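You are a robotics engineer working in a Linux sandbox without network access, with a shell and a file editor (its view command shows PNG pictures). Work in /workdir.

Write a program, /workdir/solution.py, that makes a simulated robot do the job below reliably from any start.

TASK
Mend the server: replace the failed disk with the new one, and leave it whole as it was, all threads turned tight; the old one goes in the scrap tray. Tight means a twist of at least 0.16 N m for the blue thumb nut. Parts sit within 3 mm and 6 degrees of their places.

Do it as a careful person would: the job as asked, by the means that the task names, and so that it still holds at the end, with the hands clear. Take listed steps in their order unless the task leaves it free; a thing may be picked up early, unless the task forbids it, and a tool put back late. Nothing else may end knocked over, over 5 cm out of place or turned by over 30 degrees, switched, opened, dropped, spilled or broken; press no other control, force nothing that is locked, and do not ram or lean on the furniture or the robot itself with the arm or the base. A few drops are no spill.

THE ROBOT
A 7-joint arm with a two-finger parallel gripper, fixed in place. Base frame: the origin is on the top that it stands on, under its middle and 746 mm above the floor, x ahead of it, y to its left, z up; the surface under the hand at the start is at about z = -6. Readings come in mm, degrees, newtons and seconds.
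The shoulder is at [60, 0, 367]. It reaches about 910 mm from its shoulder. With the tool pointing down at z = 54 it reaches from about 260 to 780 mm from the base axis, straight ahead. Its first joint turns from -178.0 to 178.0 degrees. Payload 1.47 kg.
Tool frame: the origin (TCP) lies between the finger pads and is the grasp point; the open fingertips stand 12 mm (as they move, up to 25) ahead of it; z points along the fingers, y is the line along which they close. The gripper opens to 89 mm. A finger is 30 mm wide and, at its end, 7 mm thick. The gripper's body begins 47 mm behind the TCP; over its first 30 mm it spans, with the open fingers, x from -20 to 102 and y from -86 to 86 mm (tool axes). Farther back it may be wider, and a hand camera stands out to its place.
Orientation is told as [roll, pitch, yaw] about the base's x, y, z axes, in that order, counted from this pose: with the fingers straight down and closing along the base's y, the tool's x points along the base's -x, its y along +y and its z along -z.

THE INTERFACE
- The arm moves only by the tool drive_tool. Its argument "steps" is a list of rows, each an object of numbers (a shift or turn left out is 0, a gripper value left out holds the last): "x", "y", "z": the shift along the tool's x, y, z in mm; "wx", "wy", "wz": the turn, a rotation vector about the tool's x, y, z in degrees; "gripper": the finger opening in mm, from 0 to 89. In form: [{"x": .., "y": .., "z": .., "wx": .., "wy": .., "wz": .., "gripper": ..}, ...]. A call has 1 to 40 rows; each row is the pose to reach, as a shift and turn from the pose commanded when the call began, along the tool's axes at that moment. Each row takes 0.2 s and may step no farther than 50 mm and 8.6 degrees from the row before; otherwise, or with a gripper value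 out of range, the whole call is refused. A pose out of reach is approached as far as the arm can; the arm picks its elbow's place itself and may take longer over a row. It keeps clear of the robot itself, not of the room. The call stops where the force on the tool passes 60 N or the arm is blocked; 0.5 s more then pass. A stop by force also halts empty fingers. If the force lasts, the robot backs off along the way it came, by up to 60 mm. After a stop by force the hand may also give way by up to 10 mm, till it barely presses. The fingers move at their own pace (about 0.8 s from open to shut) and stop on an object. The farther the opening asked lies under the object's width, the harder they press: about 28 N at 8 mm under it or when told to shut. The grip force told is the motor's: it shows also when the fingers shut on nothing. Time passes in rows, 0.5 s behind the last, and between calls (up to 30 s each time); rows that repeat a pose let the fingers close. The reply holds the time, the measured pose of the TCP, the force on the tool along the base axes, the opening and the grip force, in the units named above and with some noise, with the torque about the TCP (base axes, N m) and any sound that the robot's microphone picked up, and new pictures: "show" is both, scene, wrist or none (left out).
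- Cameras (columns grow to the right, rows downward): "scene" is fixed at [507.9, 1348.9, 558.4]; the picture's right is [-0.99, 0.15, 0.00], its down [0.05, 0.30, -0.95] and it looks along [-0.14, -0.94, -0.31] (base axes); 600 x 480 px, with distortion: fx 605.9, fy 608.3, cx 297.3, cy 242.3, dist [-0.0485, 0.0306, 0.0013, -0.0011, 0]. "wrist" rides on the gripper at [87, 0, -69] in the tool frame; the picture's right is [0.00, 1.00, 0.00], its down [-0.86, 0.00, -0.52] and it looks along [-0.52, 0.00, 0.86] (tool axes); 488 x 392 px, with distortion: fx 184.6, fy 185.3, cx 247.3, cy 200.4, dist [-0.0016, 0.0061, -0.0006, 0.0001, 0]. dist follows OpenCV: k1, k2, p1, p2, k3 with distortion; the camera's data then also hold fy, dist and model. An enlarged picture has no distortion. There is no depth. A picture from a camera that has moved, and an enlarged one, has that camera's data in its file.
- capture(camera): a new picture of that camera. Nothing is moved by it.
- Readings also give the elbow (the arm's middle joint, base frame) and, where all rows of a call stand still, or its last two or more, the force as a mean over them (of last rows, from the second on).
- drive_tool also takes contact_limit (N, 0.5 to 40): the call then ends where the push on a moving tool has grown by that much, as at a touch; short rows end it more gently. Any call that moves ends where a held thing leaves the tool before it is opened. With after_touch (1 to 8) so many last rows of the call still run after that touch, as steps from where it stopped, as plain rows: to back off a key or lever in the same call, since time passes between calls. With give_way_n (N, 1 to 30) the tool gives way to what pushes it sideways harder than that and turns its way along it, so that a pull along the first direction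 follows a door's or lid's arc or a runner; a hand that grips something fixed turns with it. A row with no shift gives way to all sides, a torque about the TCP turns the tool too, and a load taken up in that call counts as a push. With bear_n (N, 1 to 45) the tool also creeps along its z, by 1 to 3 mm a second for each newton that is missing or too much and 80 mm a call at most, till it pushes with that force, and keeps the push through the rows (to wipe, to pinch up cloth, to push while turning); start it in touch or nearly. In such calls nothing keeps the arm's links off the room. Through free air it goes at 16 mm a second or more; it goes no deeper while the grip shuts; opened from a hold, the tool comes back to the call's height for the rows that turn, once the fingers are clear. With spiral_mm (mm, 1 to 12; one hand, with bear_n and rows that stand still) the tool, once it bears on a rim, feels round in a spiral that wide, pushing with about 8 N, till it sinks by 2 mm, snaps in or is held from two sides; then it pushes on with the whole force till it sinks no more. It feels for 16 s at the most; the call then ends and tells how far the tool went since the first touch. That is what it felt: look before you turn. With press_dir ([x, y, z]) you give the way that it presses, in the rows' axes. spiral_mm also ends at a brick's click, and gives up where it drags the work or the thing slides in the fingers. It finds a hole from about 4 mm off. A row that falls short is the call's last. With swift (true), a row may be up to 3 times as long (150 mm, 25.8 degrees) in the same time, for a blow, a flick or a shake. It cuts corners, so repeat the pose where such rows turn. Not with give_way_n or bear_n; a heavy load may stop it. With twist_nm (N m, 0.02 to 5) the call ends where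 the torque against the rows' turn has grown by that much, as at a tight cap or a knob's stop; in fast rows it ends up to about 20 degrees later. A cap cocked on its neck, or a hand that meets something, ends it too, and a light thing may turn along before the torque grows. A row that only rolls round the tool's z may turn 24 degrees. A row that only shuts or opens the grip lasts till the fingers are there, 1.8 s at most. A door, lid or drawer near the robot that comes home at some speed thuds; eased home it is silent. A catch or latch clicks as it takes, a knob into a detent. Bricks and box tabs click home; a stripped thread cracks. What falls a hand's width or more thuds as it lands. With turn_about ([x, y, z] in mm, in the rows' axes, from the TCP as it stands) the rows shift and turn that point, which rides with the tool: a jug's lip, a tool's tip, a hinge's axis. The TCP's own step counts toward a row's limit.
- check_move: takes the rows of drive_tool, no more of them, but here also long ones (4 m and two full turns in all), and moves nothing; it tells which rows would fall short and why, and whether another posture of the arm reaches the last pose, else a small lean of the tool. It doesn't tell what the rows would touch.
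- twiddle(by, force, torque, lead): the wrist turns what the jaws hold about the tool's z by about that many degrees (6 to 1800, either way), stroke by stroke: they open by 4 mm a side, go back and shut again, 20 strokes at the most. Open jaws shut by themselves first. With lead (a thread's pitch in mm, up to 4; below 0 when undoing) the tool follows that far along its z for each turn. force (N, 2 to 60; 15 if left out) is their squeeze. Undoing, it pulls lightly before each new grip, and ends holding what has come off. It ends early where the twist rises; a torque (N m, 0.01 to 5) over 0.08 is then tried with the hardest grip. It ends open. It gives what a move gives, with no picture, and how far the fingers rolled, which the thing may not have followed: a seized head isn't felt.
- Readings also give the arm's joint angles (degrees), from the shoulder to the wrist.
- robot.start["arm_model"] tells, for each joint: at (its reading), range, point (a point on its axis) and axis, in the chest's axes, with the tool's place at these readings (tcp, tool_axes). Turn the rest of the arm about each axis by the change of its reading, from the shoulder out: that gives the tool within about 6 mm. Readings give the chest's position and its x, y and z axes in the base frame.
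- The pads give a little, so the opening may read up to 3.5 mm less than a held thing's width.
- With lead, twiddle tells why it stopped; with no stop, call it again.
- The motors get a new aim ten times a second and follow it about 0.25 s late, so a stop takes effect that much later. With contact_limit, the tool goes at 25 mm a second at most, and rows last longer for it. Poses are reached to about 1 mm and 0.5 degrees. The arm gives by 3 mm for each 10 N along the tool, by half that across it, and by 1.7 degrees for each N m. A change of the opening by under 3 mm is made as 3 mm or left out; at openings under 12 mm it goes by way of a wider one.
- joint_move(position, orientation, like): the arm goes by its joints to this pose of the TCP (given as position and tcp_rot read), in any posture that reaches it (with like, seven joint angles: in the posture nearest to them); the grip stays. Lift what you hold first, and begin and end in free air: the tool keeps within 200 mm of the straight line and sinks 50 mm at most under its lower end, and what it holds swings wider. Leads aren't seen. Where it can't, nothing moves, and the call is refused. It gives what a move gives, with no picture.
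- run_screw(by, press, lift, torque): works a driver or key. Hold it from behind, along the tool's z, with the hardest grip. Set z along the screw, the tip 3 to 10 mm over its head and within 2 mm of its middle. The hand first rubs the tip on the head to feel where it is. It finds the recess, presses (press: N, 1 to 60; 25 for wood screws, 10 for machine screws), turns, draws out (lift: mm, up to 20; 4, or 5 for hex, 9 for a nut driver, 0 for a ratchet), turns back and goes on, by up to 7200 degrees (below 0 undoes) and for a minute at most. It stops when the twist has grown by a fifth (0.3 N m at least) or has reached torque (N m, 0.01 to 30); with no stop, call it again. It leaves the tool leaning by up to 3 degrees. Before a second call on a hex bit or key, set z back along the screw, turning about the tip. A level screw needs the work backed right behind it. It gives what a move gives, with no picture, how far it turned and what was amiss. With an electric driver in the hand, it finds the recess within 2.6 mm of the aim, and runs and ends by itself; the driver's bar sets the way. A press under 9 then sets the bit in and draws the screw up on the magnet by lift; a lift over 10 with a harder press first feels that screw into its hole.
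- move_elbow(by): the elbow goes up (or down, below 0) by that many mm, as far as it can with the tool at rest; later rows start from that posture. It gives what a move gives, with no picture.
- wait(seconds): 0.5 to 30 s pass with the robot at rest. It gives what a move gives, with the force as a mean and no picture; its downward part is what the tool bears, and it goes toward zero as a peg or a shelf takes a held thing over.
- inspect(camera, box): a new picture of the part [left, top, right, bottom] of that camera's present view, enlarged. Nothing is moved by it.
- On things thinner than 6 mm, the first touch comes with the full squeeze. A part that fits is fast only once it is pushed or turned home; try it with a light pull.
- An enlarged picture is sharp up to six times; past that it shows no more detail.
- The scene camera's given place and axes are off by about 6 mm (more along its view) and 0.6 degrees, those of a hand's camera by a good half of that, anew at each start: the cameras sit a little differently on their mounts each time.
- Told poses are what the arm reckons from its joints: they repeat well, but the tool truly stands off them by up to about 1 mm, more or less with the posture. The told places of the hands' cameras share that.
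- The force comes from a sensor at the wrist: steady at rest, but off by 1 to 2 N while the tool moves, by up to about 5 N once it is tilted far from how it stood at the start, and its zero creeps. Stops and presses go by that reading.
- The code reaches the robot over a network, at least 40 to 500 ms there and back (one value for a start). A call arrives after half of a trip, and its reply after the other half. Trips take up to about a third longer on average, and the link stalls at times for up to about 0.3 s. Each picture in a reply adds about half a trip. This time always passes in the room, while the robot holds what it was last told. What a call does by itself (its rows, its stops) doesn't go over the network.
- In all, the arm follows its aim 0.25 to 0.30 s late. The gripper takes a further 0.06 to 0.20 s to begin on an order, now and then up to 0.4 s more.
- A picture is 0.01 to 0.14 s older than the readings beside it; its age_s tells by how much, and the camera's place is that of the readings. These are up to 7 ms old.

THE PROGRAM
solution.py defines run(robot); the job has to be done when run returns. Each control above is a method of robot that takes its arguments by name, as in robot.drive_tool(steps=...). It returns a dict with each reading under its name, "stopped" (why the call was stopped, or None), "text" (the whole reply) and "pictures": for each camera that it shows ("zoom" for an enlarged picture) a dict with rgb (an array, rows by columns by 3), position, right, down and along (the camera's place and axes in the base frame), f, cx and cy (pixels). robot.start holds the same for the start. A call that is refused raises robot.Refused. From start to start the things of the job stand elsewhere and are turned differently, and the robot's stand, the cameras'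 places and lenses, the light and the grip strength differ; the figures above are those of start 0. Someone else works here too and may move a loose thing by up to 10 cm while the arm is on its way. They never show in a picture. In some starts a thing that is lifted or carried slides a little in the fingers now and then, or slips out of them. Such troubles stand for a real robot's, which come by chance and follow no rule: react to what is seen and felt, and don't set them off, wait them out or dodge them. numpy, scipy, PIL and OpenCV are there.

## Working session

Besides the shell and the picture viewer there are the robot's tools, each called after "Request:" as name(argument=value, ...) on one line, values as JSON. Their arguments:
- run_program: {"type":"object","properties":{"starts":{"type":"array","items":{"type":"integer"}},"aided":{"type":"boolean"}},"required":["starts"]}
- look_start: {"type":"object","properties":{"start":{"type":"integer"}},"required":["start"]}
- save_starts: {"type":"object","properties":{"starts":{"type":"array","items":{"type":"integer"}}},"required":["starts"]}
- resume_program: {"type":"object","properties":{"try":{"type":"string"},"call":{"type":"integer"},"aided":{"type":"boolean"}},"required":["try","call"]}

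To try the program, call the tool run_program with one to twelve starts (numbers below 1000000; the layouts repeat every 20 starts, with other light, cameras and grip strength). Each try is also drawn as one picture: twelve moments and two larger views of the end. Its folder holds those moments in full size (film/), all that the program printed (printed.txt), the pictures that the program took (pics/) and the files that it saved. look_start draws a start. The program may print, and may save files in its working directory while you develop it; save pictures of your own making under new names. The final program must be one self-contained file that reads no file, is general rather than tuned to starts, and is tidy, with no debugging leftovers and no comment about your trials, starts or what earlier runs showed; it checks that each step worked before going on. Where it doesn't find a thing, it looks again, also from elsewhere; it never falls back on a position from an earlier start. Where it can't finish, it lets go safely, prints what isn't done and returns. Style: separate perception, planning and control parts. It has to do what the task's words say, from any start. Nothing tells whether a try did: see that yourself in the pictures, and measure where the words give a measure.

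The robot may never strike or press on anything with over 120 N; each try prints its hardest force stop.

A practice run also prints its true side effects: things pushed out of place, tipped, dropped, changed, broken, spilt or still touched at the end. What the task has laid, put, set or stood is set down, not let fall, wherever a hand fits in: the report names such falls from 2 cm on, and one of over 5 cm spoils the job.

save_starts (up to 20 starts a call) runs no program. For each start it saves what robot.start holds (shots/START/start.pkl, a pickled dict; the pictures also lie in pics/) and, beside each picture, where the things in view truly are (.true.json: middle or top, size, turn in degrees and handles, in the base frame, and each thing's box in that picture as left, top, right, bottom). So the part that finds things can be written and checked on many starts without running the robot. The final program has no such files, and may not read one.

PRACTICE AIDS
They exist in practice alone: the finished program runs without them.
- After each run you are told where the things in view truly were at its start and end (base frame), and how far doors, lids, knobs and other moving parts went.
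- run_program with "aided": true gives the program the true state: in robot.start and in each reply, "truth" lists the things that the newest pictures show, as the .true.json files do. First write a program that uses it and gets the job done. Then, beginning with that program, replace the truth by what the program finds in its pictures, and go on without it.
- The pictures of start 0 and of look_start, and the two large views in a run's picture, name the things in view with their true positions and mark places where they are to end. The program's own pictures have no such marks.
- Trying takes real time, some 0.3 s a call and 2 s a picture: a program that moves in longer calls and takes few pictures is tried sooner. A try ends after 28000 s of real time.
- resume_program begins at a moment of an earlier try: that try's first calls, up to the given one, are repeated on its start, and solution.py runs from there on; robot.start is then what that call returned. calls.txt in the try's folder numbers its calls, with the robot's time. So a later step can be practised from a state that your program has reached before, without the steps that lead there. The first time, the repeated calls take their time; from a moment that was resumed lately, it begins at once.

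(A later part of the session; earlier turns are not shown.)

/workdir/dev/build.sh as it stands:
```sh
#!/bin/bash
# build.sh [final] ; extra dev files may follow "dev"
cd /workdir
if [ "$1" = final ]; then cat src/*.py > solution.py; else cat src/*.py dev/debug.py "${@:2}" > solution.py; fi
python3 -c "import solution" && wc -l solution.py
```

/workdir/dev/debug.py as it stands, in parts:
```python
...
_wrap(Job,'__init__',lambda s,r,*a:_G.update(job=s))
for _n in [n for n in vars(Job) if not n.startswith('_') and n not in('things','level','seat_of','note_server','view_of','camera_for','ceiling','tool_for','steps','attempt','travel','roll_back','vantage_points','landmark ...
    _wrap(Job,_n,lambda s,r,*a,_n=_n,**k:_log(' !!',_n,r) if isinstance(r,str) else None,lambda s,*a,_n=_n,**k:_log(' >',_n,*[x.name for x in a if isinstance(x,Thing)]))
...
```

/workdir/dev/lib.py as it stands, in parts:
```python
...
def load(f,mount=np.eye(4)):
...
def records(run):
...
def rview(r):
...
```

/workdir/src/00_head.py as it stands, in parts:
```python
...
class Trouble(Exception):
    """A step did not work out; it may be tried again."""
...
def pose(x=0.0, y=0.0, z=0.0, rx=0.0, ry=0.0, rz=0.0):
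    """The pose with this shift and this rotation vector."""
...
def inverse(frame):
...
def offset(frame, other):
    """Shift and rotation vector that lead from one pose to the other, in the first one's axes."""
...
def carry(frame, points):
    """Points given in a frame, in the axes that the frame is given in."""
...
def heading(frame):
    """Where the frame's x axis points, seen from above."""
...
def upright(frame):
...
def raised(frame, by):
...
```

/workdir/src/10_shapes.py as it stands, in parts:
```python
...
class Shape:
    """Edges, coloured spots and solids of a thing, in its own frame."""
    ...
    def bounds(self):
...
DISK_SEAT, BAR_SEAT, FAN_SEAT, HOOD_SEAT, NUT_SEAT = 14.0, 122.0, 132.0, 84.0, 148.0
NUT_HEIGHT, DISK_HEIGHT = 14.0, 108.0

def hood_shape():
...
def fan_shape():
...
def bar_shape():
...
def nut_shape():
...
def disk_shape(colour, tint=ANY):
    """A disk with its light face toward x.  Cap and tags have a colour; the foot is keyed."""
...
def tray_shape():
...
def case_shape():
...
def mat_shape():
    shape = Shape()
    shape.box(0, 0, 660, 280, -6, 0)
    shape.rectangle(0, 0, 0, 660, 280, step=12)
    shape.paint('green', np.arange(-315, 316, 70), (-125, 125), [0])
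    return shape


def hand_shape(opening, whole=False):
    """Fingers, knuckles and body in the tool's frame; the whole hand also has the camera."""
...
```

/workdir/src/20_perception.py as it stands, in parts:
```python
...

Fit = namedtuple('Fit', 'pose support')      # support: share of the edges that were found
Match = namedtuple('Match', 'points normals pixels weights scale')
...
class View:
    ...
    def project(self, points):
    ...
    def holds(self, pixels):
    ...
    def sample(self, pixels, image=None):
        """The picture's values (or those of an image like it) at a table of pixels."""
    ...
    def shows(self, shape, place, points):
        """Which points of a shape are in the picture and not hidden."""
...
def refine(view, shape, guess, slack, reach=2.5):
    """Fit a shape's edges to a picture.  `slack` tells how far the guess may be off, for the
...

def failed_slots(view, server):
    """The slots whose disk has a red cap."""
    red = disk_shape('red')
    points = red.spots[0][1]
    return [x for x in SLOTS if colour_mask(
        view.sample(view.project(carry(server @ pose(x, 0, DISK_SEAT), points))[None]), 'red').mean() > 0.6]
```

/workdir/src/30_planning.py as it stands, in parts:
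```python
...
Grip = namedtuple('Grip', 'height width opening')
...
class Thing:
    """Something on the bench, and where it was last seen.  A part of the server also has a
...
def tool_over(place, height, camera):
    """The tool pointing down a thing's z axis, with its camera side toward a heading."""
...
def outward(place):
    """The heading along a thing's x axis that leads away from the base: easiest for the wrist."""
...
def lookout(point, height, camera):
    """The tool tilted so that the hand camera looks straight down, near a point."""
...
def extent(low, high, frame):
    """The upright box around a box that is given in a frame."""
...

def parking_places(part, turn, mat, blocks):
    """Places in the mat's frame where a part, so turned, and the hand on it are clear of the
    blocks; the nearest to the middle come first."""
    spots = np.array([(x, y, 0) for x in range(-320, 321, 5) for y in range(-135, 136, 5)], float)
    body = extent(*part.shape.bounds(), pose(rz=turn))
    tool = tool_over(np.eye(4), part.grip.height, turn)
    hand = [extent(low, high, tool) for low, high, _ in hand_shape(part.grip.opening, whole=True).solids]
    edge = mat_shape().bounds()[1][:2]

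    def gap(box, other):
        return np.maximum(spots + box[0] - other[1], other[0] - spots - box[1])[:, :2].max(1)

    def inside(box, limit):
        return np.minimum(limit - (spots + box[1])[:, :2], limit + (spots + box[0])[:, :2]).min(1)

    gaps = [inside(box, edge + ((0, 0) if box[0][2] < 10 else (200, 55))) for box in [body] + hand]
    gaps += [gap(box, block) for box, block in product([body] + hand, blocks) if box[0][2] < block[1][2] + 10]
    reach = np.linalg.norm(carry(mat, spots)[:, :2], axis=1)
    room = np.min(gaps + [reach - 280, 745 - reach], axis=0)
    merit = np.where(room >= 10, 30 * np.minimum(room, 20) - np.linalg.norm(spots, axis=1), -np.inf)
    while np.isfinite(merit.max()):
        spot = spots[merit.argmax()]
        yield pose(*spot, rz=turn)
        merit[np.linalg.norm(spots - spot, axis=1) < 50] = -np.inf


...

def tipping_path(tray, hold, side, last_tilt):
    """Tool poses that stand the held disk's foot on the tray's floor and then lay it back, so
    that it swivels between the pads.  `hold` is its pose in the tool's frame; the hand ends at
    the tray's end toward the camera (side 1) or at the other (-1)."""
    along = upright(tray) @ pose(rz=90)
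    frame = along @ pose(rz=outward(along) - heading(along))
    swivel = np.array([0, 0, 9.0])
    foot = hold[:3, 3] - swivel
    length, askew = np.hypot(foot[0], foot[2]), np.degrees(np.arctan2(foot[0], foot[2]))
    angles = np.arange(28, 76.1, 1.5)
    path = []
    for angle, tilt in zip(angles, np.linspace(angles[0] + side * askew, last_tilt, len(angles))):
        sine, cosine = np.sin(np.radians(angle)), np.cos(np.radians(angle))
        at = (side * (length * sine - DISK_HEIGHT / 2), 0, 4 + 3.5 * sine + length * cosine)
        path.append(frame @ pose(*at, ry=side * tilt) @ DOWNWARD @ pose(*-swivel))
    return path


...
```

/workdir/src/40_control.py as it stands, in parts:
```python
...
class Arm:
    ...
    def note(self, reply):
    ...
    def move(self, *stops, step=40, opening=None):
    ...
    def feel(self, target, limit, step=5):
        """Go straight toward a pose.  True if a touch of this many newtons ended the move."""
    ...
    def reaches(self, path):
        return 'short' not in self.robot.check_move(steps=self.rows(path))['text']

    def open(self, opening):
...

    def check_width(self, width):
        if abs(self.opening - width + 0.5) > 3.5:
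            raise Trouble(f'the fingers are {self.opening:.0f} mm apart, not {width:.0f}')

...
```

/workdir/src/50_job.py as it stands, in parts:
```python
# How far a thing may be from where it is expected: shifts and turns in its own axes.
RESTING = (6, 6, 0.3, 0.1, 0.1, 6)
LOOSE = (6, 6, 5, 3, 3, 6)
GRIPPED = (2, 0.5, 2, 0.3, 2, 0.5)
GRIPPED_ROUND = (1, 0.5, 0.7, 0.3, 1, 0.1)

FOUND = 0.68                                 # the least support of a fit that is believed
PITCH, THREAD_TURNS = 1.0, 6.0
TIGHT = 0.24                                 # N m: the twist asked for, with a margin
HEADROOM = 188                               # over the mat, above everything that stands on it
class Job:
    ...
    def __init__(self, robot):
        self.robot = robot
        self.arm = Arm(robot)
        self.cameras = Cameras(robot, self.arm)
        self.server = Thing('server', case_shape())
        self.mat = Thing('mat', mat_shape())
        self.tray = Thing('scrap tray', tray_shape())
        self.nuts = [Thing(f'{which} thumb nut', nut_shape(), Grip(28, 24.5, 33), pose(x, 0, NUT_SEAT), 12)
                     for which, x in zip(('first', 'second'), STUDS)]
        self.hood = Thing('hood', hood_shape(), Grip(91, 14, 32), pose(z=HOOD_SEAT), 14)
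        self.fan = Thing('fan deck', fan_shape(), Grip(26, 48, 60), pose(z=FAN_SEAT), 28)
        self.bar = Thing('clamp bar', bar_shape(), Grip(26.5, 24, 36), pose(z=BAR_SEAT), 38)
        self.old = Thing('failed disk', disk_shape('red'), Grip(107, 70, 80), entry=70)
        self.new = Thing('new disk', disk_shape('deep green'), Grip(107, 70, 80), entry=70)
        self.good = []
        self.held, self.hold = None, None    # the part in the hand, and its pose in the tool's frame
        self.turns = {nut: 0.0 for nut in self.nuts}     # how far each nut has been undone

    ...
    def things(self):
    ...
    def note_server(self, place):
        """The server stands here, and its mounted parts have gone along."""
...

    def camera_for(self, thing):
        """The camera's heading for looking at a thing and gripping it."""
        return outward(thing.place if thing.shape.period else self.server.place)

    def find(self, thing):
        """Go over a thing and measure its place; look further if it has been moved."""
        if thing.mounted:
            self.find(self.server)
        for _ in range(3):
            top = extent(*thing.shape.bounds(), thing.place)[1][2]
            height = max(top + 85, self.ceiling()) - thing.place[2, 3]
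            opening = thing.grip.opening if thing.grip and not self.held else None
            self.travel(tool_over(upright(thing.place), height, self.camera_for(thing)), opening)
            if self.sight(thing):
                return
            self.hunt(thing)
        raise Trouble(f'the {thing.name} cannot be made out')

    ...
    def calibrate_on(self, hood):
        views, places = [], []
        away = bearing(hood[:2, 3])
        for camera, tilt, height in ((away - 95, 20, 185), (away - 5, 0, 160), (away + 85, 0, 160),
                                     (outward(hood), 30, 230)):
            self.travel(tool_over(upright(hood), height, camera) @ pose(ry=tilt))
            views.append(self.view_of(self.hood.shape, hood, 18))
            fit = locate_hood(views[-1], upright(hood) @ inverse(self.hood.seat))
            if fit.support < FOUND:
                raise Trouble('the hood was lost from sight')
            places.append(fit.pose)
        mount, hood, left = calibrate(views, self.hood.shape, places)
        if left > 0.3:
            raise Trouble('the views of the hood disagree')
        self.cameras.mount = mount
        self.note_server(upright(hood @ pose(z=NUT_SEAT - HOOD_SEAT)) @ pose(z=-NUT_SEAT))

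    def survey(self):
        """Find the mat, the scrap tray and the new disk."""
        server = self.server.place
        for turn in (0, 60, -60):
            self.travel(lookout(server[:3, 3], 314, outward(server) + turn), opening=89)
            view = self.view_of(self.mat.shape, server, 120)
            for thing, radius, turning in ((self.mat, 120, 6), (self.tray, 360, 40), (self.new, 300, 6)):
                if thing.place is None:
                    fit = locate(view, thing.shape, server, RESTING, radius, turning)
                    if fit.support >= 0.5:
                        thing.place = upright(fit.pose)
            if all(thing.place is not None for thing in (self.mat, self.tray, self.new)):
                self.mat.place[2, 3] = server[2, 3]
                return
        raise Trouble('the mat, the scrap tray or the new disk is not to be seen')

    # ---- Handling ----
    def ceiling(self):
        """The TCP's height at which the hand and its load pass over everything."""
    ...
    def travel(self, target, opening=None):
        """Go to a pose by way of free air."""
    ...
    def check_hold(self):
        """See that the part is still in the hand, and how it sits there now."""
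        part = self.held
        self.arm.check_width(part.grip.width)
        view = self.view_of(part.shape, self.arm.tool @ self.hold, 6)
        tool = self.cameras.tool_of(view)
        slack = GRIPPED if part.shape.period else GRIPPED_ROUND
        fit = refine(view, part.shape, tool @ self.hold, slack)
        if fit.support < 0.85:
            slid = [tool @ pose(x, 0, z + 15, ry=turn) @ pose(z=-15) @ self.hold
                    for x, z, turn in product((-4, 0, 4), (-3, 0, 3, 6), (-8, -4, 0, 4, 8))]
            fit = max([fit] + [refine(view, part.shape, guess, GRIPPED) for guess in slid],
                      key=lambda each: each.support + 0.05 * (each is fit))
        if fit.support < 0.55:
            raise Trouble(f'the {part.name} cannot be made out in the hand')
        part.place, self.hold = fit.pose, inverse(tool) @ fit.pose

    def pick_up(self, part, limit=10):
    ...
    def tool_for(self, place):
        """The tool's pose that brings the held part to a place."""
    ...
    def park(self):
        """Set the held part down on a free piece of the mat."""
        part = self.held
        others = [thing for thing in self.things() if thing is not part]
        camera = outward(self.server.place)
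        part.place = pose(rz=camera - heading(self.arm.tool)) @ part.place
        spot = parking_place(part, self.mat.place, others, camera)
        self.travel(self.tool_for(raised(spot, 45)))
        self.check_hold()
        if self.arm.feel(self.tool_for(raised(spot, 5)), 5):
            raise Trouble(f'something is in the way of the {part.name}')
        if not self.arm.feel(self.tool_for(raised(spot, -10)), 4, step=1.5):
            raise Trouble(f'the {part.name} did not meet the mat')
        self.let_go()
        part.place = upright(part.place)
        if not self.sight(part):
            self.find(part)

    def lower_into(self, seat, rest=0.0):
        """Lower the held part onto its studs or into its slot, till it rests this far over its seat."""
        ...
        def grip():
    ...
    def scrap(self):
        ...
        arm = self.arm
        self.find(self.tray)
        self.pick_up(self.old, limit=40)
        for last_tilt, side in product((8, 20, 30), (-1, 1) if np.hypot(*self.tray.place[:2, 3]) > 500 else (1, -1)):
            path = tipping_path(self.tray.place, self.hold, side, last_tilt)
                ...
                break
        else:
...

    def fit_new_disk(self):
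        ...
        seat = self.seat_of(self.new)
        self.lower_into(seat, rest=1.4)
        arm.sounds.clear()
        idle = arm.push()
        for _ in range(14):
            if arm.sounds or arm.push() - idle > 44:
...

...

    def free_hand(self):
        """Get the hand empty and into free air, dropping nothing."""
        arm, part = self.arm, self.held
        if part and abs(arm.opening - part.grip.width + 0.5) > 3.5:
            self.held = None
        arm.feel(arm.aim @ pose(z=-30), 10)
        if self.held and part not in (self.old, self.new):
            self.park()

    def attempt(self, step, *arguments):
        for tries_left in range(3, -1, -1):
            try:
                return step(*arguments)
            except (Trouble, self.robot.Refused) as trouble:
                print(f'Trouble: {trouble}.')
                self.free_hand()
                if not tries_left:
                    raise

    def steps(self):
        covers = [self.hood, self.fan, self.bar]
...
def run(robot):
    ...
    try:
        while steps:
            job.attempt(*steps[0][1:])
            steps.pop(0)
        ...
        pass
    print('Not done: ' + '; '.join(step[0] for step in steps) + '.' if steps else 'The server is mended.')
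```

View /workdir/pics/a.png

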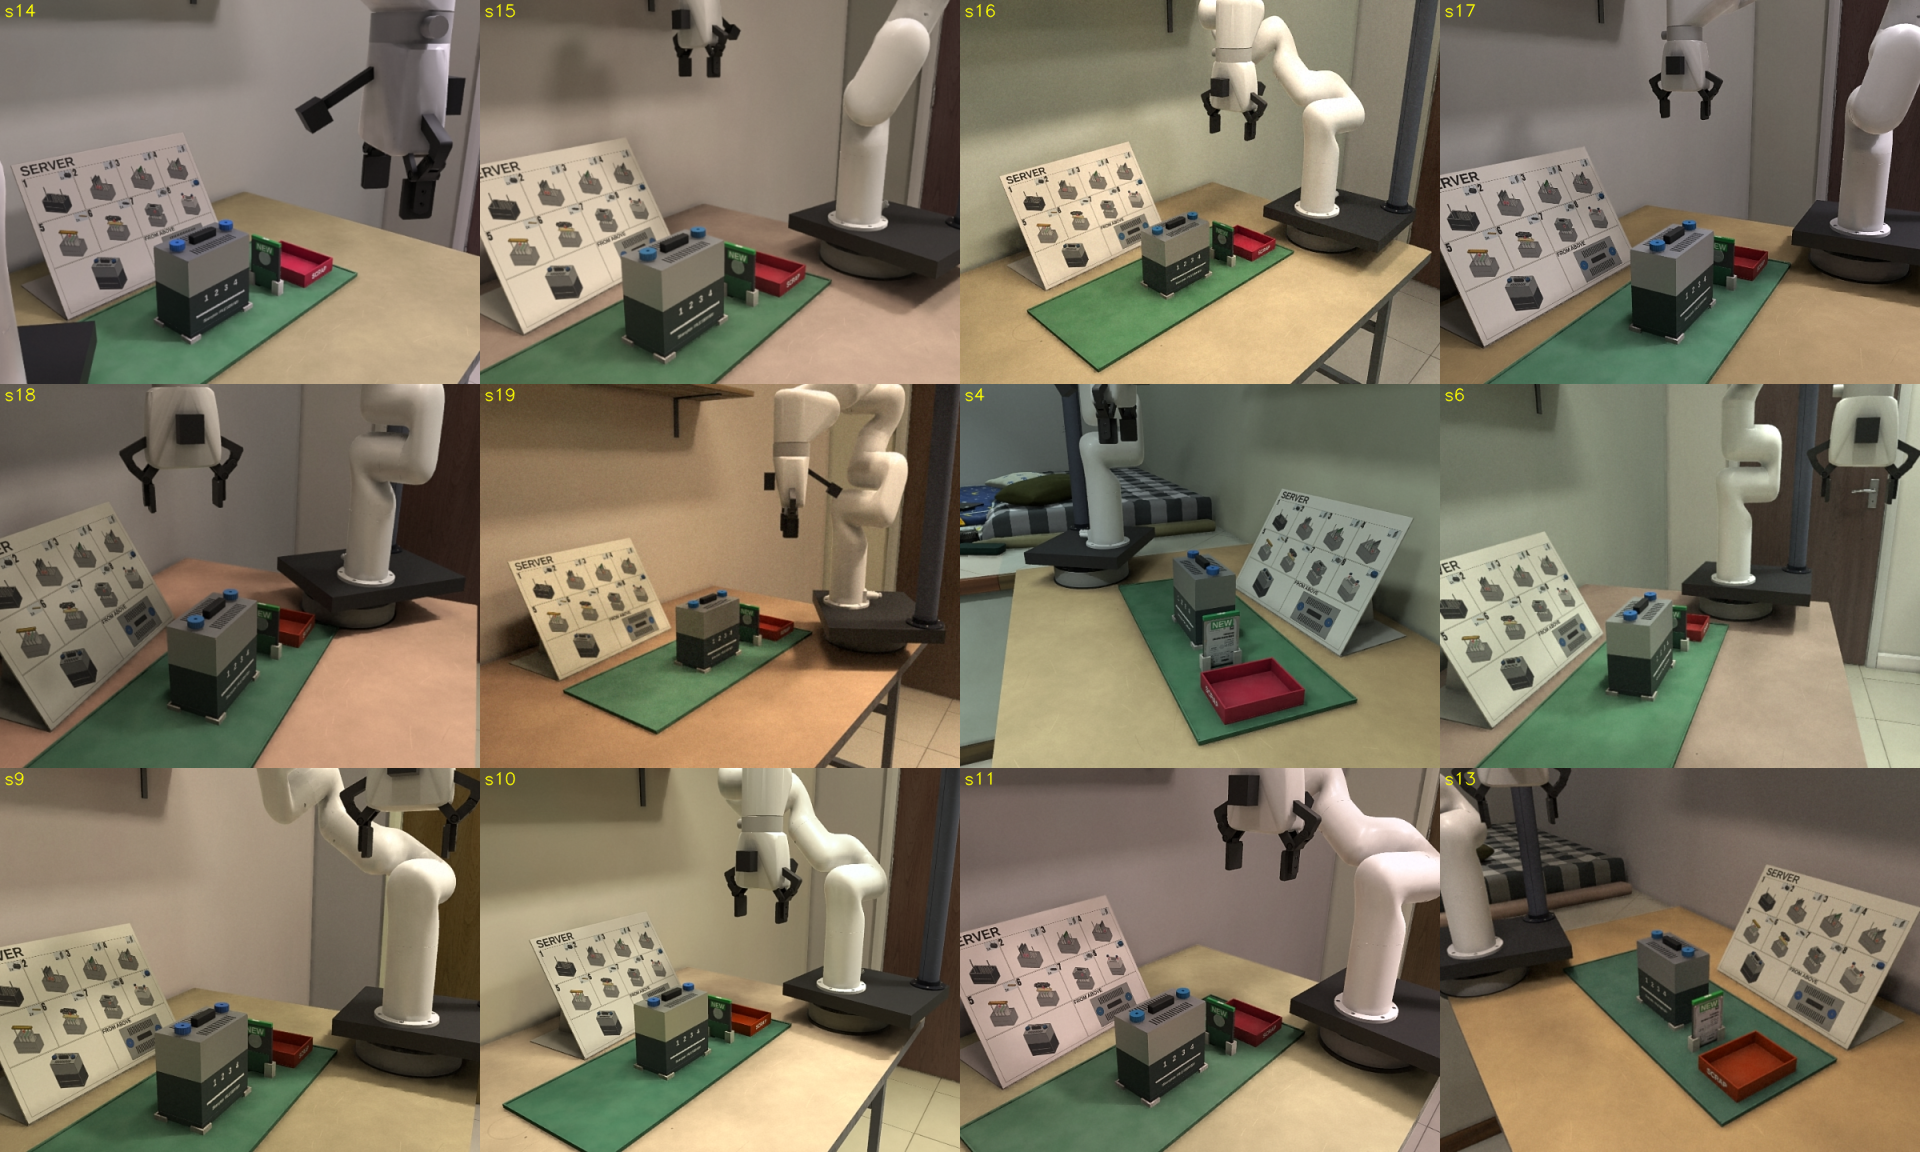

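```bash
cd /workdir && python3 - <<'E'
p='src/30_planning.py'; s=open(p).read()
a=s.index('def parking_places'); b=s.index('def tipping_path')
s=s[:a]+'''def apron(mat):
    """Points of the bench along the mat's long side toward the robot, in the mat's frame."""
    side = np.sign(inverse(mat)[1, 3])
    return np.array([(x, side * y, -MAT_HEIGHT) for x in range(-260, 261, 10) for y in range(145, 286, 10)], float)


def hand_boxes(tool, opening):
    return [extent(low, high, tool) for low, high, _ in hand_shape(opening, whole=True).solids]


def clearance(boxes, blocks, shifts=np.zeros((1, 3))):
    """How far the boxes stay from those blocks that reach up to them, for each shift."""
    return np.min([np.full(len(shifts), 99.0)]
                  + [np.maximum(shifts + box[0] - block[1], block[0] - shifts - box[1])[:, :2].max(1)
                     for box, block in product(boxes, blocks) if box[0][2] < block[1][2] + 10], axis=0)


def parking_place(part, camera, mat, blocks):
    """A place near the server, on the mat or else beside it, where a part and the hand on it are
    clear of the blocks (given in the mat's frame)."""
    turn = pose(rz=camera - heading(mat))
    boxes = [extent(*part.shape.bounds(), turn)]
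    boxes += hand_boxes(tool_over(turn, part.grip.height, heading(turn)), part.grip.opening)
    beside = apron(mat)
    for low, high in (mat_shape().bounds(), (beside.min(0), beside.max(0))):
        spots = np.array(list(product(np.arange(low[0], high[0], 5), np.arange(low[1], high[1], 5), high[2:])))
        reach = np.linalg.norm(carry(mat, spots)[:, :2], axis=1)
        room = [clearance(boxes, blocks, spots), reach - 290, 735 - reach]
        for near, far in boxes:
            overhang = (5, 5) if near[2] < 10 else (200, 60)
            room.append((np.minimum(high - spots - far, spots + near - low)[:, :2] + overhang).min(1))
        room = np.min(room, axis=0)
        best = np.argmax(30 * np.minimum(room, 22) - np.linalg.norm(spots, axis=1))
        if room[best] >= 16:
            return mat @ pose(*spots[best]) @ turn
    raise Trouble(f'there is no room to set the {part.name} down')


'''+s[b:]
open(p,'w').write(s)
p='src/10_shapes.py'; s=open(p).read()
s=s.replace("NUT_HEIGHT, DISK_HEIGHT = 14.0, 108.0","NUT_HEIGHT, DISK_HEIGHT, MAT_HEIGHT = 14.0, 108.0, 6.0").replace("shape.box(0, 0, 660, 280, -6, 0)","shape.box(0, 0, 660, 280, -MAT_HEIGHT, 0)")
open(p,'w').write(s)
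p='src/20_perception.py'; s=open(p).read()
s=s.replace('''def failed_slots(view, server):''','''def locate_held(view, shape, guess, tool):
    """The fit of a shape between the fingers, where it may have slid or swivelled."""
    slack = GRIPPED if shape.period else GRIPPED_ROUND
    fit = refine(view, shape, guess, slack)
    if fit.support >= 0.88:
        return fit
    pivot = tool @ pose(z=15)
    slid = [pivot @ pose(x, 0, z, ry=turn) @ inverse(pivot) @ guess
            for x, z, turn in product((-5, 0, 5), (-3, 0, 3, 6, 9), (-10, -5, 0, 5, 10))]
    best = max((refine(view, shape, start, GRIPPED) for start in slid), key=lambda each: each.support)
    return refine(view, shape, best.pose, GRIPPED) if best.support > fit.support + 0.05 else fit


def clutter(view, points):
    """Which of these points of a plain top are unlike the rest in colour or brightness."""
    rgb = view.sample(view.project(points)[None])[0] + 10
    seen = view.shows(Shape(), np.eye(4), points)
    ratio = np.log(rgb / np.median(rgb[seen] if seen.any() else rgb, axis=0))
    return seen & ((abs(ratio.mean(1)) > 0.8) | (np.ptp(ratio, axis=1) > 0.35))


def failed_slots(view, server):''')
s=s.replace('''Fit = namedtuple(''','''# How far a thing may be from where it is expected: shifts and turns in its own axes.
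RESTING = (6, 6, 0.3, 0.1, 0.1, 6)
LOOSE = (6, 6, 5, 3, 3, 6)
GRIPPED = (2, 0.5, 2, 0.3, 2, 0.5)
GRIPPED_ROUND = (1, 0.5, 0.7, 0.3, 1, 0.1)

FOUND = 0.68                                 # the least support of a fit that is believed

Fit = namedtuple(''')
open(p,'w').write(s)
E
cat > dev/t7.py <<'E'
exec(open('/workdir/dev/lib.py').read())
import json
rng=np.random.default_rng(0)
for s in range(20):
    T={t['name']:t for f in glob.glob(f'shots/{s}/pics/*.true.json') for t in json.load(open(f))['things']}
    c=T['silver hood']; S=pose(*c['centre'][:2],0,rz=c['yaw']); mat=S@pose(0,10)
    parts=[Thing('n',nut_shape(),Grip(26,24.5,33)) for _ in 'ab']+[Thing('hood', hood_shape(), Grip(91, 14, 32)),Thing('fan', fan_shape(), Grip(25, 48, 60)),Thing('bar', bar_shape(), Grip(25.5, 24, 36))]
    others=[(case_shape(),S),(hood_shape(),S@pose(z=84)),(tray_shape(),S@pose(255,-10)),(disk_shape('red'),S@pose(150,-20))]
    blocks=[extent(*sh.bounds(),inverse(mat)@p) for sh,p in others]
    t=time.time(); P=[]; o=outward(S)
    while parts:
        p=inverse(mat)@parking_place(parts[0],o,mat,blocks)
        P.append(p); blocks.append(extent(*parts.pop(0).shape.bounds(),p))
    print(s,inverse(mat)[:2,3].round(),[ (round(p[0,3]),round(p[1,3])) for p in P] if P else None,'%.2f'%(time.time()-t))
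for run in ('016_start2','016_start4'):
    r=[r for r in records('runs/'+run) if r['name']=='mat'][0]; v=rview(r); A=apron(r['pose']); c=clutter(v,carry(r['pose'],A)); print(run,r['meta']['n'],c.sum(),len(c),v.shows(Shape(),r['pose'],A).sum(),A[c][:20,:2].tolist())
E
python3 dev/t7.py; python3 dev/show.py 2 016_start2:8 016_start4:8
```

```text
0 [ 471. -148.] [(-160, 0), (-160, -65), (-170, 80), (0, -205), (160, 90)] 0.09
1 [-420. -323.] [(-160, 85), (160, 90), (-225, 0), (0, -205), (160, -195)] 0.09
2 [ 498. -176.] [(-160, 0), (-160, -65), (-170, 75), (0, -205), (160, 90)] 0.08
3 [ 502. -144.] [(-160, 0), (-160, -65), (-170, 80), (0, -205), (160, 90)] 0.09
4 [-466. -198.] [(-160, 85), (160, 90), (-225, 5), (0, -205), (160, -195)] 0.10
5 [ 503. -271.] [(-160, -10), (-160, -75), (0, -205), (-165, -205), (160, 90)] 0.09
6 [ 486. -139.] [(-160, 0), (-160, -65), (-170, 80), (0, -205), (160, 90)] 0.09
7 [-437. -256.] [(-160, 85), (160, 90), (-225, 0), (0, -205), (160, -195)] 0.10
8 [-460. -242.] [(-160, 85), (160, 90), (-225, 0), (0, -205), (160, -195)] 0.10
9 [ 395. -279.] [(-160, 0), (-160, -65), (-170, 80), (0, -205), (160, 90)] 0.09
10 [ 472. -245.] [(-160, 0), (-160, -65), (-170, 75), (0, -205), (160, 90)] 0.09
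11 [ 399. -263.] [(-160, 0), (-160, -65), (-170, 80), (0, -205), (160, 90)] 0.09
12 [ 498. -155.] [(-160, 0), (-160, -65), (-170, 80), (0, -205), (160, 90)] 0.09
13 [-424. -323.] [(-160, 85), (155, 90), (-225, 0), (0, -205), (160, -195)] 0.10
14 [-471.  -98.] [(-160, 85), (160, 90), (0, -205), (-165, -205), (165, -195)] 0.10
15 [ 502. -151.] [(-160, 0), (-160, -65), (-170, 80), (0, -205), (160, 90)] 0.09
16 [ 485. -145.] [(-160, 0), (-160, -65), (-170, 80), (0, -205), (160, 90)] 0.09
17 [ 425. -275.] [(-160, 0), (-160, -65), (-170, 80), (0, -205), (160, 90)] 0.11
18 [ 449. -134.] [(-160, 0), (-160, -65), (-170, 80), (0, -205), (160, 90)] 0.09
19 [ 385. -277.] [(-160, 0), (-160, -65), (-170, 80), (0, -205), (160, 90)] 0.09
016_start2 8 0 795 568 []
016_start4 8 0 795 570 []
```

View /workdir/pics/a.png

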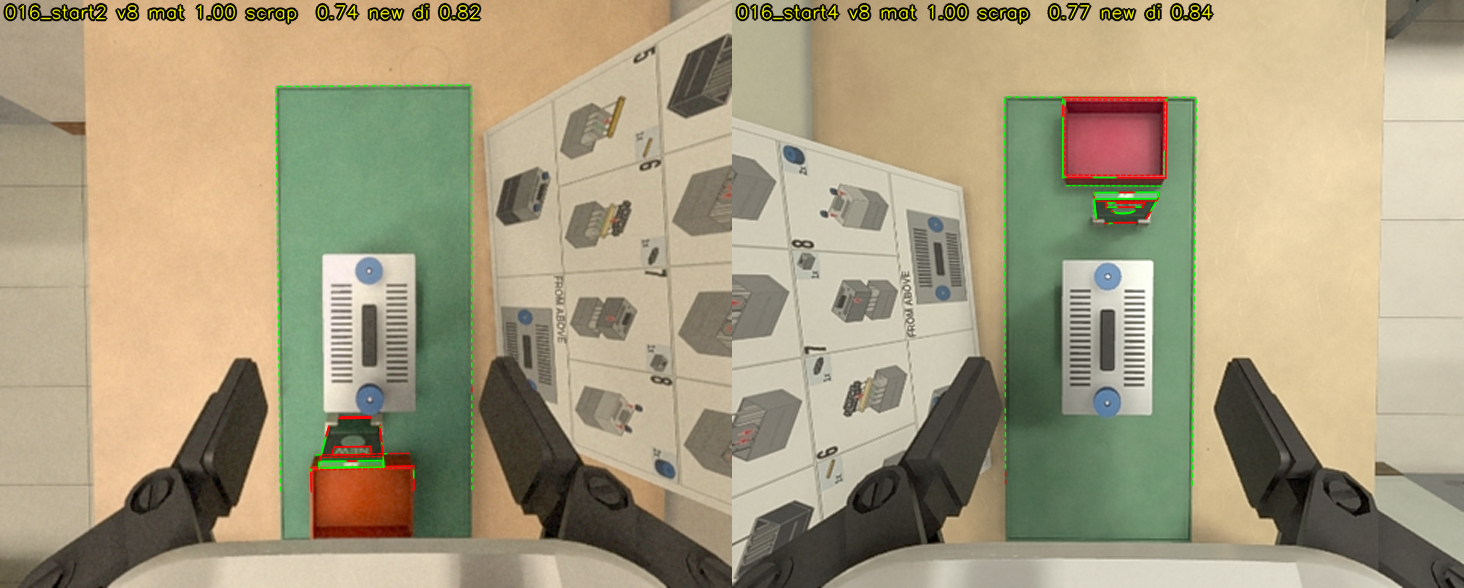

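```bash
cd /workdir && python3 - <<'E'
p='src/50_job.py'; s=open(p).read()
def rep(a,b,n=1):
    global s
    assert s.count(a)>=1,a
    s=s.replace(a,b)
def between(a,b,new):
    global s
    i=s.index(a); j=s.index(b,i); s=s[:i]+new+s[j:]
between("# How far a thing may be","PITCH, THREAD_TURNS","")
rep("Grip(28, 24.5, 33)","Grip(26.5, 24.5, 33)")
rep("Grip(91, 14, 32)","Grip(90, 14, 32)")
rep("Grip(26, 48, 60)","Grip(25, 48, 60)")
rep("Grip(26.5, 24, 36)","Grip(25.8, 24, 36)")
rep("disk_shape('red'), Grip(107, 70, 80)","disk_shape('red', (1, 0, 0)), Grip(107, 70, 80)")
rep("disk_shape('deep green'), Grip","disk_shape('deep green', (0, 1, 0)), Grip")
rep("        self.good = []\n","        self.good, self.clutter = [], []\n")
rep('''        self.note_server(upright(hood @ pose(z=NUT_SEAT - HOOD_SEAT)) @ pose(z=-NUT_SEAT))''',
'''        self.note_server(pose(*carry(hood, (0, 0, NUT_SEAT - HOOD_SEAT)), rz=outward(hood)) @ pose(z=-NUT_SEAT))''')
rep('''            self.travel(lookout(server[:3, 3], 314, outward(server) + turn), opening=89)''',
'''            self.travel(lookout(carry(server, (-70, 0, 0)), 314, heading(server) + turn), opening=89)''')
rep('''                self.mat.place[2, 3] = server[2, 3]
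''','''                self.mat.place[2, 3] = server[2, 3]
                beside = apron(self.mat.place)
                self.clutter = beside[clutter(view, carry(self.mat.place, beside))]
''')
between("    def camera_for","    def find(self",'''    def blocks(self, but):
        """The boxes that all other things take up, in the mat's frame."""
        return ([extent(*thing.shape.bounds(), inverse(self.mat.place) @ thing.place)
                 for thing in self.things() if thing is not but]
                + [(point - (5, 5, 0), point + (5, 5, 100)) for point in self.clutter])

    def camera_for(self, thing):
        """The camera's heading for looking at a thing and gripping it."""
        if thing in (self.hood, self.fan, self.bar):
            return heading(thing.place)
        if thing.shape.period:
            return outward(thing.place)
        cameras = heading(self.server.place) + np.array([0, 30, -30, 60, -60, 90, -90])
        if thing.mounted:
            return cameras[0]
        tools = [inverse(self.mat.place) @ tool_over(thing.place, thing.grip.height, camera) for camera in cameras]
        room = [clearance(hand_boxes(tool, thing.grip.opening), self.blocks(thing))[0] for tool in tools]
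        return cameras[np.argmax(np.minimum(room, 10))]

''')
between("        slack = GRIPPED if part.shape.period","        if fit.support < 0.55",'''        fit = locate_held(view, part.shape, tool @ self.hold, tool)
''')
between("        others = [thing for thing in self.things() if thing is not part]","        self.travel(self.tool_for(raised(spot, 45)))",
'''        spot = parking_place(part, heading(self.server.place), self.mat.place, self.blocks(part))
''')
rep('''        self.pick_up(self.old, limit=40)
''','''        if self.old.mounted:
            self.pick_up(self.old, limit=40)
            self.new.seat = self.old.seat @ pose(rz=180 * round(offset(self.server.place, self.old.place)[5] / 180))
        self.pick_up(self.old)
''')
rep('''        self.lower_into(seat, rest=1.4)
        arm.sounds.clear()
''','''        arm.sounds.clear()
        self.lower_into(seat, rest=1.4)
''')
between("    def free_hand","    def attempt",'''    def free_hand(self):
        """Get the hand into free air, and set down a cover or nut that is still in it."""
        arm, part = self.arm, self.held
        arm.note(self.robot.wait(seconds=0.5))
        if part and (part.mounted or not arm.holds(part.grip.width)):
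            self.held = None
        if not self.held:
            arm.open(min(arm.opening + 8, 89))
        arm.feel(arm.aim @ pose(z=-30), 10)
        if self.held and part not in (self.old, self.new):
            self.park()

''')
rep('''        for tries_left in range(3, -1, -1):
            try:
                return step(*arguments)
            except (Trouble, self.robot.Refused) as trouble:
                print(f'Trouble: {trouble}.')
                self.free_hand()
                if not tries_left:
                    raise
''','''        """Do a step, and try again after a trouble.  True once it is done."""
        for _ in range(5):
            if self.goes_well(step, *arguments):
                return True
            any(self.goes_well(self.free_hand) for _ in range(3))
        return False

    def goes_well(self, step, *arguments):
        try:
            step(*arguments)
        except (Trouble, self.robot.Refused) as trouble:
            print(f'Trouble: {trouble}.')
            return False
        return True
''')
between("    try:\n        while steps:","    print('Not done",'''    while steps and job.attempt(*steps[0][1:]):
        steps.pop(0)
    job.goes_well(job.withdraw)
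''')
rep('''    def steps(self):''','''    def withdraw(self):
        self.arm.move(raised(self.arm.aim, max(self.ceiling() + 80 - self.arm.aim[2, 3], 0)))

    def steps(self):''')
open(p,'w').write(s)
p='src/40_control.py'; s=open(p).read()
rep('''    def check_width(self, width):
        if abs(self.opening - width + 0.5) > 3.5:''','''    def holds(self, width):
        return abs(self.opening - width + 0.5) <= 3.5

    def check_width(self, width):
        if not self.holds(width):''')
rep("'short' not in self.robot.check_move","'every row is in reach' in self.robot.check_move")
open(p,'w').write(s)
p='dev/debug.py'; s=open(p).read()
rep("'parts','holds')","'parts','holds','blocks','goes_well')")
open(p,'w').write(s)
E
dev/build.sh
```

```text
1464 solution.py
```

Request:
run_program(starts=[0,3,4,6,7,8], aided=true)

```text
start 0: the program ran to its end; ended at 1059 s after 597 calls; force stops 0; side effects: none; picture: runs/017_start0/film.png
truly, at the start (base frame, mm): silver hood middle [389.0, 300.0, 124.0], turned -126.0 degrees; new disk middle [284.0, 191.0, 54.0], turned -126.0 degrees; blue thumb nut middle [423.0, 347.0, 157.0], turned 155.0 degrees; blue thumb nut middle [354.0, 253.0, 156.0], turned -91.0 degrees; scrap tray top [230.0, 100.0, 4.0], turned -126.0 degrees; server case middle [389.0, 300.0, 80.0], turned -126.0 degrees; small green work tray middle [397.0, 294.0, 11.0], turned -126.0 degrees
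truly, at the end (base frame, mm): silver hood middle [389.0, 301.0, 124.0], turned -127.0 degrees; blue thumb nut middle [423.0, 347.0, 155.0], turned -90.0 degrees; blue thumb nut middle [354.0, 254.0, 155.0], turned 56.0 degrees; failed disk middle [238.0, 96.0, 7.0], turned -62.0 degrees; scrap tray top [231.0, 100.0, 4.0], turned -126.0 degrees; server case middle [389.0, 301.0, 80.0], turned -126.0 degrees; small green work tray middle [397.0, 295.0, 11.0], turned -126.0 degrees; scrap tray middle [231.0, 100.0, 15.0], turned -126.0 degrees; server leaflet middle [617.0, 139.0, 126.0], turned -128.0 degrees
Trouble: the clamp bar jams 25 mm short of its seat.
The server is mended.
t 1058.7

start 3: the program ran to its end; ended at 507 s after 257 calls; force stops 0; side effects: nas failed is still touched; picture: runs/017_start3/film.png
truly, at the start (base frame, mm): silver hood middle [488.0, -177.0, 127.0], turned 175.0 degrees; new disk middle [341.0, -144.0, 57.0], turned 175.0 degrees; blue thumb nut middle [546.0, -183.0, 159.0], turned 175.0 degrees; blue thumb nut middle [430.0, -172.0, 159.0], turned 175.0 degrees; scrap tray top [235.0, -144.0, 7.0], turned 175.0 degrees; server case middle [488.0, -177.0, 83.0], turned 175.0 degrees
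truly, at the end (base frame, mm): yellow clamp bar middle [322.0, -262.0, 8.0], turned 175.0 degrees; twin fan deck middle [508.0, 17.0, 4.0], turned 175.0 degrees; silver hood middle [665.0, -123.0, 43.0], turned 175.0 degrees; good disk middle [524.0, -180.0, 71.0], turned 175.0 degrees; good disk middle [500.0, -178.0, 71.0], turned 175.0 degrees; new disk middle [341.0, -144.0, 57.0], turned 175.0 degrees; good disk middle [453.0, -174.0, 71.0], turned 175.0 degrees; blue thumb nut middle [642.0, -267.0, 10.0], turned -57.0 degrees; blue thumb nut middle [643.0, -201.0, 10.0], turned -21.0 degrees; failed disk middle [237.0, -129.0, 332.0], turned 85.0 degrees; scrap tray top [235.0, -144.0, 7.0], turned 175.0 degrees; scrap tray middle [235.0, -144.0, 18.0], turned 175.0 degrees; server case middle [488.0, -177.0, 83.0], turned 175.0 degrees
Trouble: the failed disk cannot be made out in the hand.
Trouble: the failed disk cannot be made out in the hand.
Trouble: the failed disk cannot be made out in the hand.
Trouble: the failed disk cannot be made out in the hand.
Trouble: the failed disk cannot be made out in the hand.
Not done: scrap the failed disk; fit the new disk; put back the clamp bar; put back the fan deck; put back the hood; tighten the second thumb nut; tighten the first thumb nut.
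t 506.7

start 4: the program ran to its end; ended at 948 s after 564 calls; force stops 0; side effects: none; picture: runs/017_start4/film.png
truly, at the start (base frame, mm): silver hood middle [401.0, -303.0, 128.0], turned -59.0 degrees; new disk middle [462.0, -442.0, 57.0], turned -59.0 degrees; blue thumb nut middle [371.0, -254.0, 159.0], turned -59.0 degrees; blue thumb nut middle [431.0, -353.0, 159.0], turned -59.0 degrees; scrap tray top [525.0, -526.0, 7.0], turned -59.0 degrees; server case middle [401.0, -303.0, 83.0], turned -59.0 degrees; small green work tray middle [410.0, -298.0, 14.0], turned -59.0 degrees
truly, at the end (base frame, mm): silver hood middle [403.0, -304.0, 127.0], turned -59.0 degrees; blue thumb nut middle [372.0, -254.0, 159.0], turned -136.0 degrees; blue thumb nut middle [432.0, -354.0, 159.0], turned 12.0 degrees; failed disk middle [522.0, -529.0, 11.0], turned -143.0 degrees; scrap tray top [526.0, -527.0, 7.0], turned -59.0 degrees; server case middle [402.0, -304.0, 83.0], turned -59.0 degrees; small green work tray middle [410.0, -298.0, 14.0], turned -59.0 degrees; server leaflet middle [638.0, -137.0, 130.0], turned -53.0 degrees; scrap tray middle [526.0, -527.0, 18.0], turned -59.0 degrees
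The server is mended.
t 947.6

start 6: the program ran to its end; ended at 492 s after 257 calls; force stops 0; side effects: nas failed is still touched; picture: runs/017_start6/film.png
truly, at the start (base frame, mm): silver hood middle [492.0, -103.0, 126.0], turned -177.0 degrees; new disk middle [341.0, -90.0, 55.0], turned -177.0 degrees; blue thumb nut middle [550.0, -100.0, 158.0], turned 107.0 degrees; blue thumb nut middle [434.0, -106.0, 158.0], turned 89.0 degrees
truly, at the end (base frame, mm): twin fan deck middle [481.0, 91.0, 2.0], turned -177.0 degrees; silver hood middle [663.0, -27.0, 41.0], turned -177.0 degrees; good disk middle [528.0, -101.0, 69.0], turned -177.0 degrees; good disk middle [504.0, -102.0, 69.0], turned -177.0 degrees; new disk middle [341.0, -90.0, 55.0], turned -177.0 degrees; good disk middle [456.0, -105.0, 69.0], turned -177.0 degrees; blue thumb nut middle [654.0, -171.0, 8.0], turned -124.0 degrees; blue thumb nut middle [652.0, -106.0, 8.0], turned -113.0 degrees; failed disk middle [235.0, -93.0, 330.0], turned 93.0 degrees; scrap tray top [237.0, -106.0, 5.0], turned -177.0 degrees; scrap tray middle [237.0, -106.0, 16.0], turned -177.0 degrees; server case middle [492.0, -103.0, 81.0], turned -177.0 degrees
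Trouble: the failed disk cannot be made out in the hand.
Trouble: the failed disk cannot be made out in the hand.
Trouble: the failed disk cannot be made out in the hand.
Trouble: the failed disk cannot be made out in the hand.
Trouble: the failed disk cannot be made out in the hand.
Not done: scrap the failed disk; fit the new disk; put back the clamp bar; put back the fan deck; put back the hood; tighten the second thumb nut; tighten the first thumb nut.
t 491.5

start 7: the program ran to its end; ended at 259 s after 123 calls; force stops 0; side effects: none; picture: runs/017_start7/film.png
truly, at the start (base frame, mm): silver hood middle [304.0, -399.0, 126.0], turned -82.0 degrees; new disk middle [306.0, -551.0, 56.0], turned -82.0 degrees; blue thumb nut middle [296.0, -342.0, 158.0], turned -39.0 degrees; blue thumb nut middle [312.0, -457.0, 159.0], turned -106.0 degrees; scrap tray top [331.0, -653.0, 6.0], turned -82.0 degrees; server case middle [304.0, -399.0, 82.0], turned -82.0 degrees
truly, at the end (base frame, mm): silver hood middle [303.0, -398.0, 126.0], turned -82.0 degrees; new disk middle [306.0, -551.0, 56.0], turned -82.0 degrees; blue thumb nut middle [312.0, -457.0, 159.0], turned -106.0 degrees; scrap tray top [331.0, -653.0, 6.0], turned -82.0 degrees; server case middle [304.0, -399.0, 82.0], turned -82.0 degrees; small green work tray middle [314.0, -398.0, 13.0], turned -82.0 degrees; scrap tray middle [331.0, -653.0, 17.0], turned -82.0 degrees; server leaflet middle [628.0, -433.0, 128.0], turned -79.0 degrees
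Trouble: the mat, the scrap tray or the new disk is not to be seen.
Trouble: the arm fell short of its aim.
Trouble: the arm fell short of its aim.
Trouble: the arm fell short of its aim.
Trouble: the arm fell short of its aim.
Trouble: the arm fell short of its aim.
Not done: undo the second thumb nut; take off the hood; take off the fan deck; take off the clamp bar; find the failed disk; scrap the failed disk; fit the new disk; put back the clamp bar; put back the fan deck; put back the hood; tighten the second thumb nut; tighten the first thumb nut.
t 258.6

start 8: the program ran to its end; ended at 949 s after 550 calls; force stops 0; side effects: none; picture: runs/017_start8/film.png
truly, at the start (base frame, mm): silver hood middle [436.0, -275.0, 127.0], turned -59.0 degrees; new disk middle [495.0, -414.0, 56.0], turned -59.0 degrees; blue thumb nut middle [406.0, -225.0, 158.0], turned -59.0 degrees; blue thumb nut middle [465.0, -325.0, 158.0], turned -59.0 degrees; scrap tray top [557.0, -499.0, 6.0], turned -59.0 degrees; server case middle [436.0, -275.0, 82.0], turned -59.0 degrees; small green work tray middle [444.0, -270.0, 13.0], turned -59.0 degrees; scrap tray middle [557.0, -499.0, 17.0], turned -59.0 degrees; server leaflet middle [654.0, -43.0, 129.0], turned -61.0 degrees
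truly, at the end (base frame, mm): silver hood middle [436.0, -274.0, 126.0], turned -59.0 degrees; blue thumb nut middle [407.0, -226.0, 158.0], turned -82.0 degrees; blue thumb nut middle [465.0, -326.0, 158.0], turned -157.0 degrees; failed disk middle [554.0, -502.0, 10.0], turned -143.0 degrees; scrap tray top [557.0, -500.0, 6.0], turned -59.0 degrees; server case middle [436.0, -276.0, 82.0], turned -60.0 degrees; small green work tray middle [445.0, -270.0, 13.0], turned -59.0 degrees; server leaflet middle [654.0, -43.0, 129.0], turned -61.0 degrees; scrap tray middle [557.0, -500.0, 17.0], turned -59.0 degrees
The server is mended.
t 949.1
```

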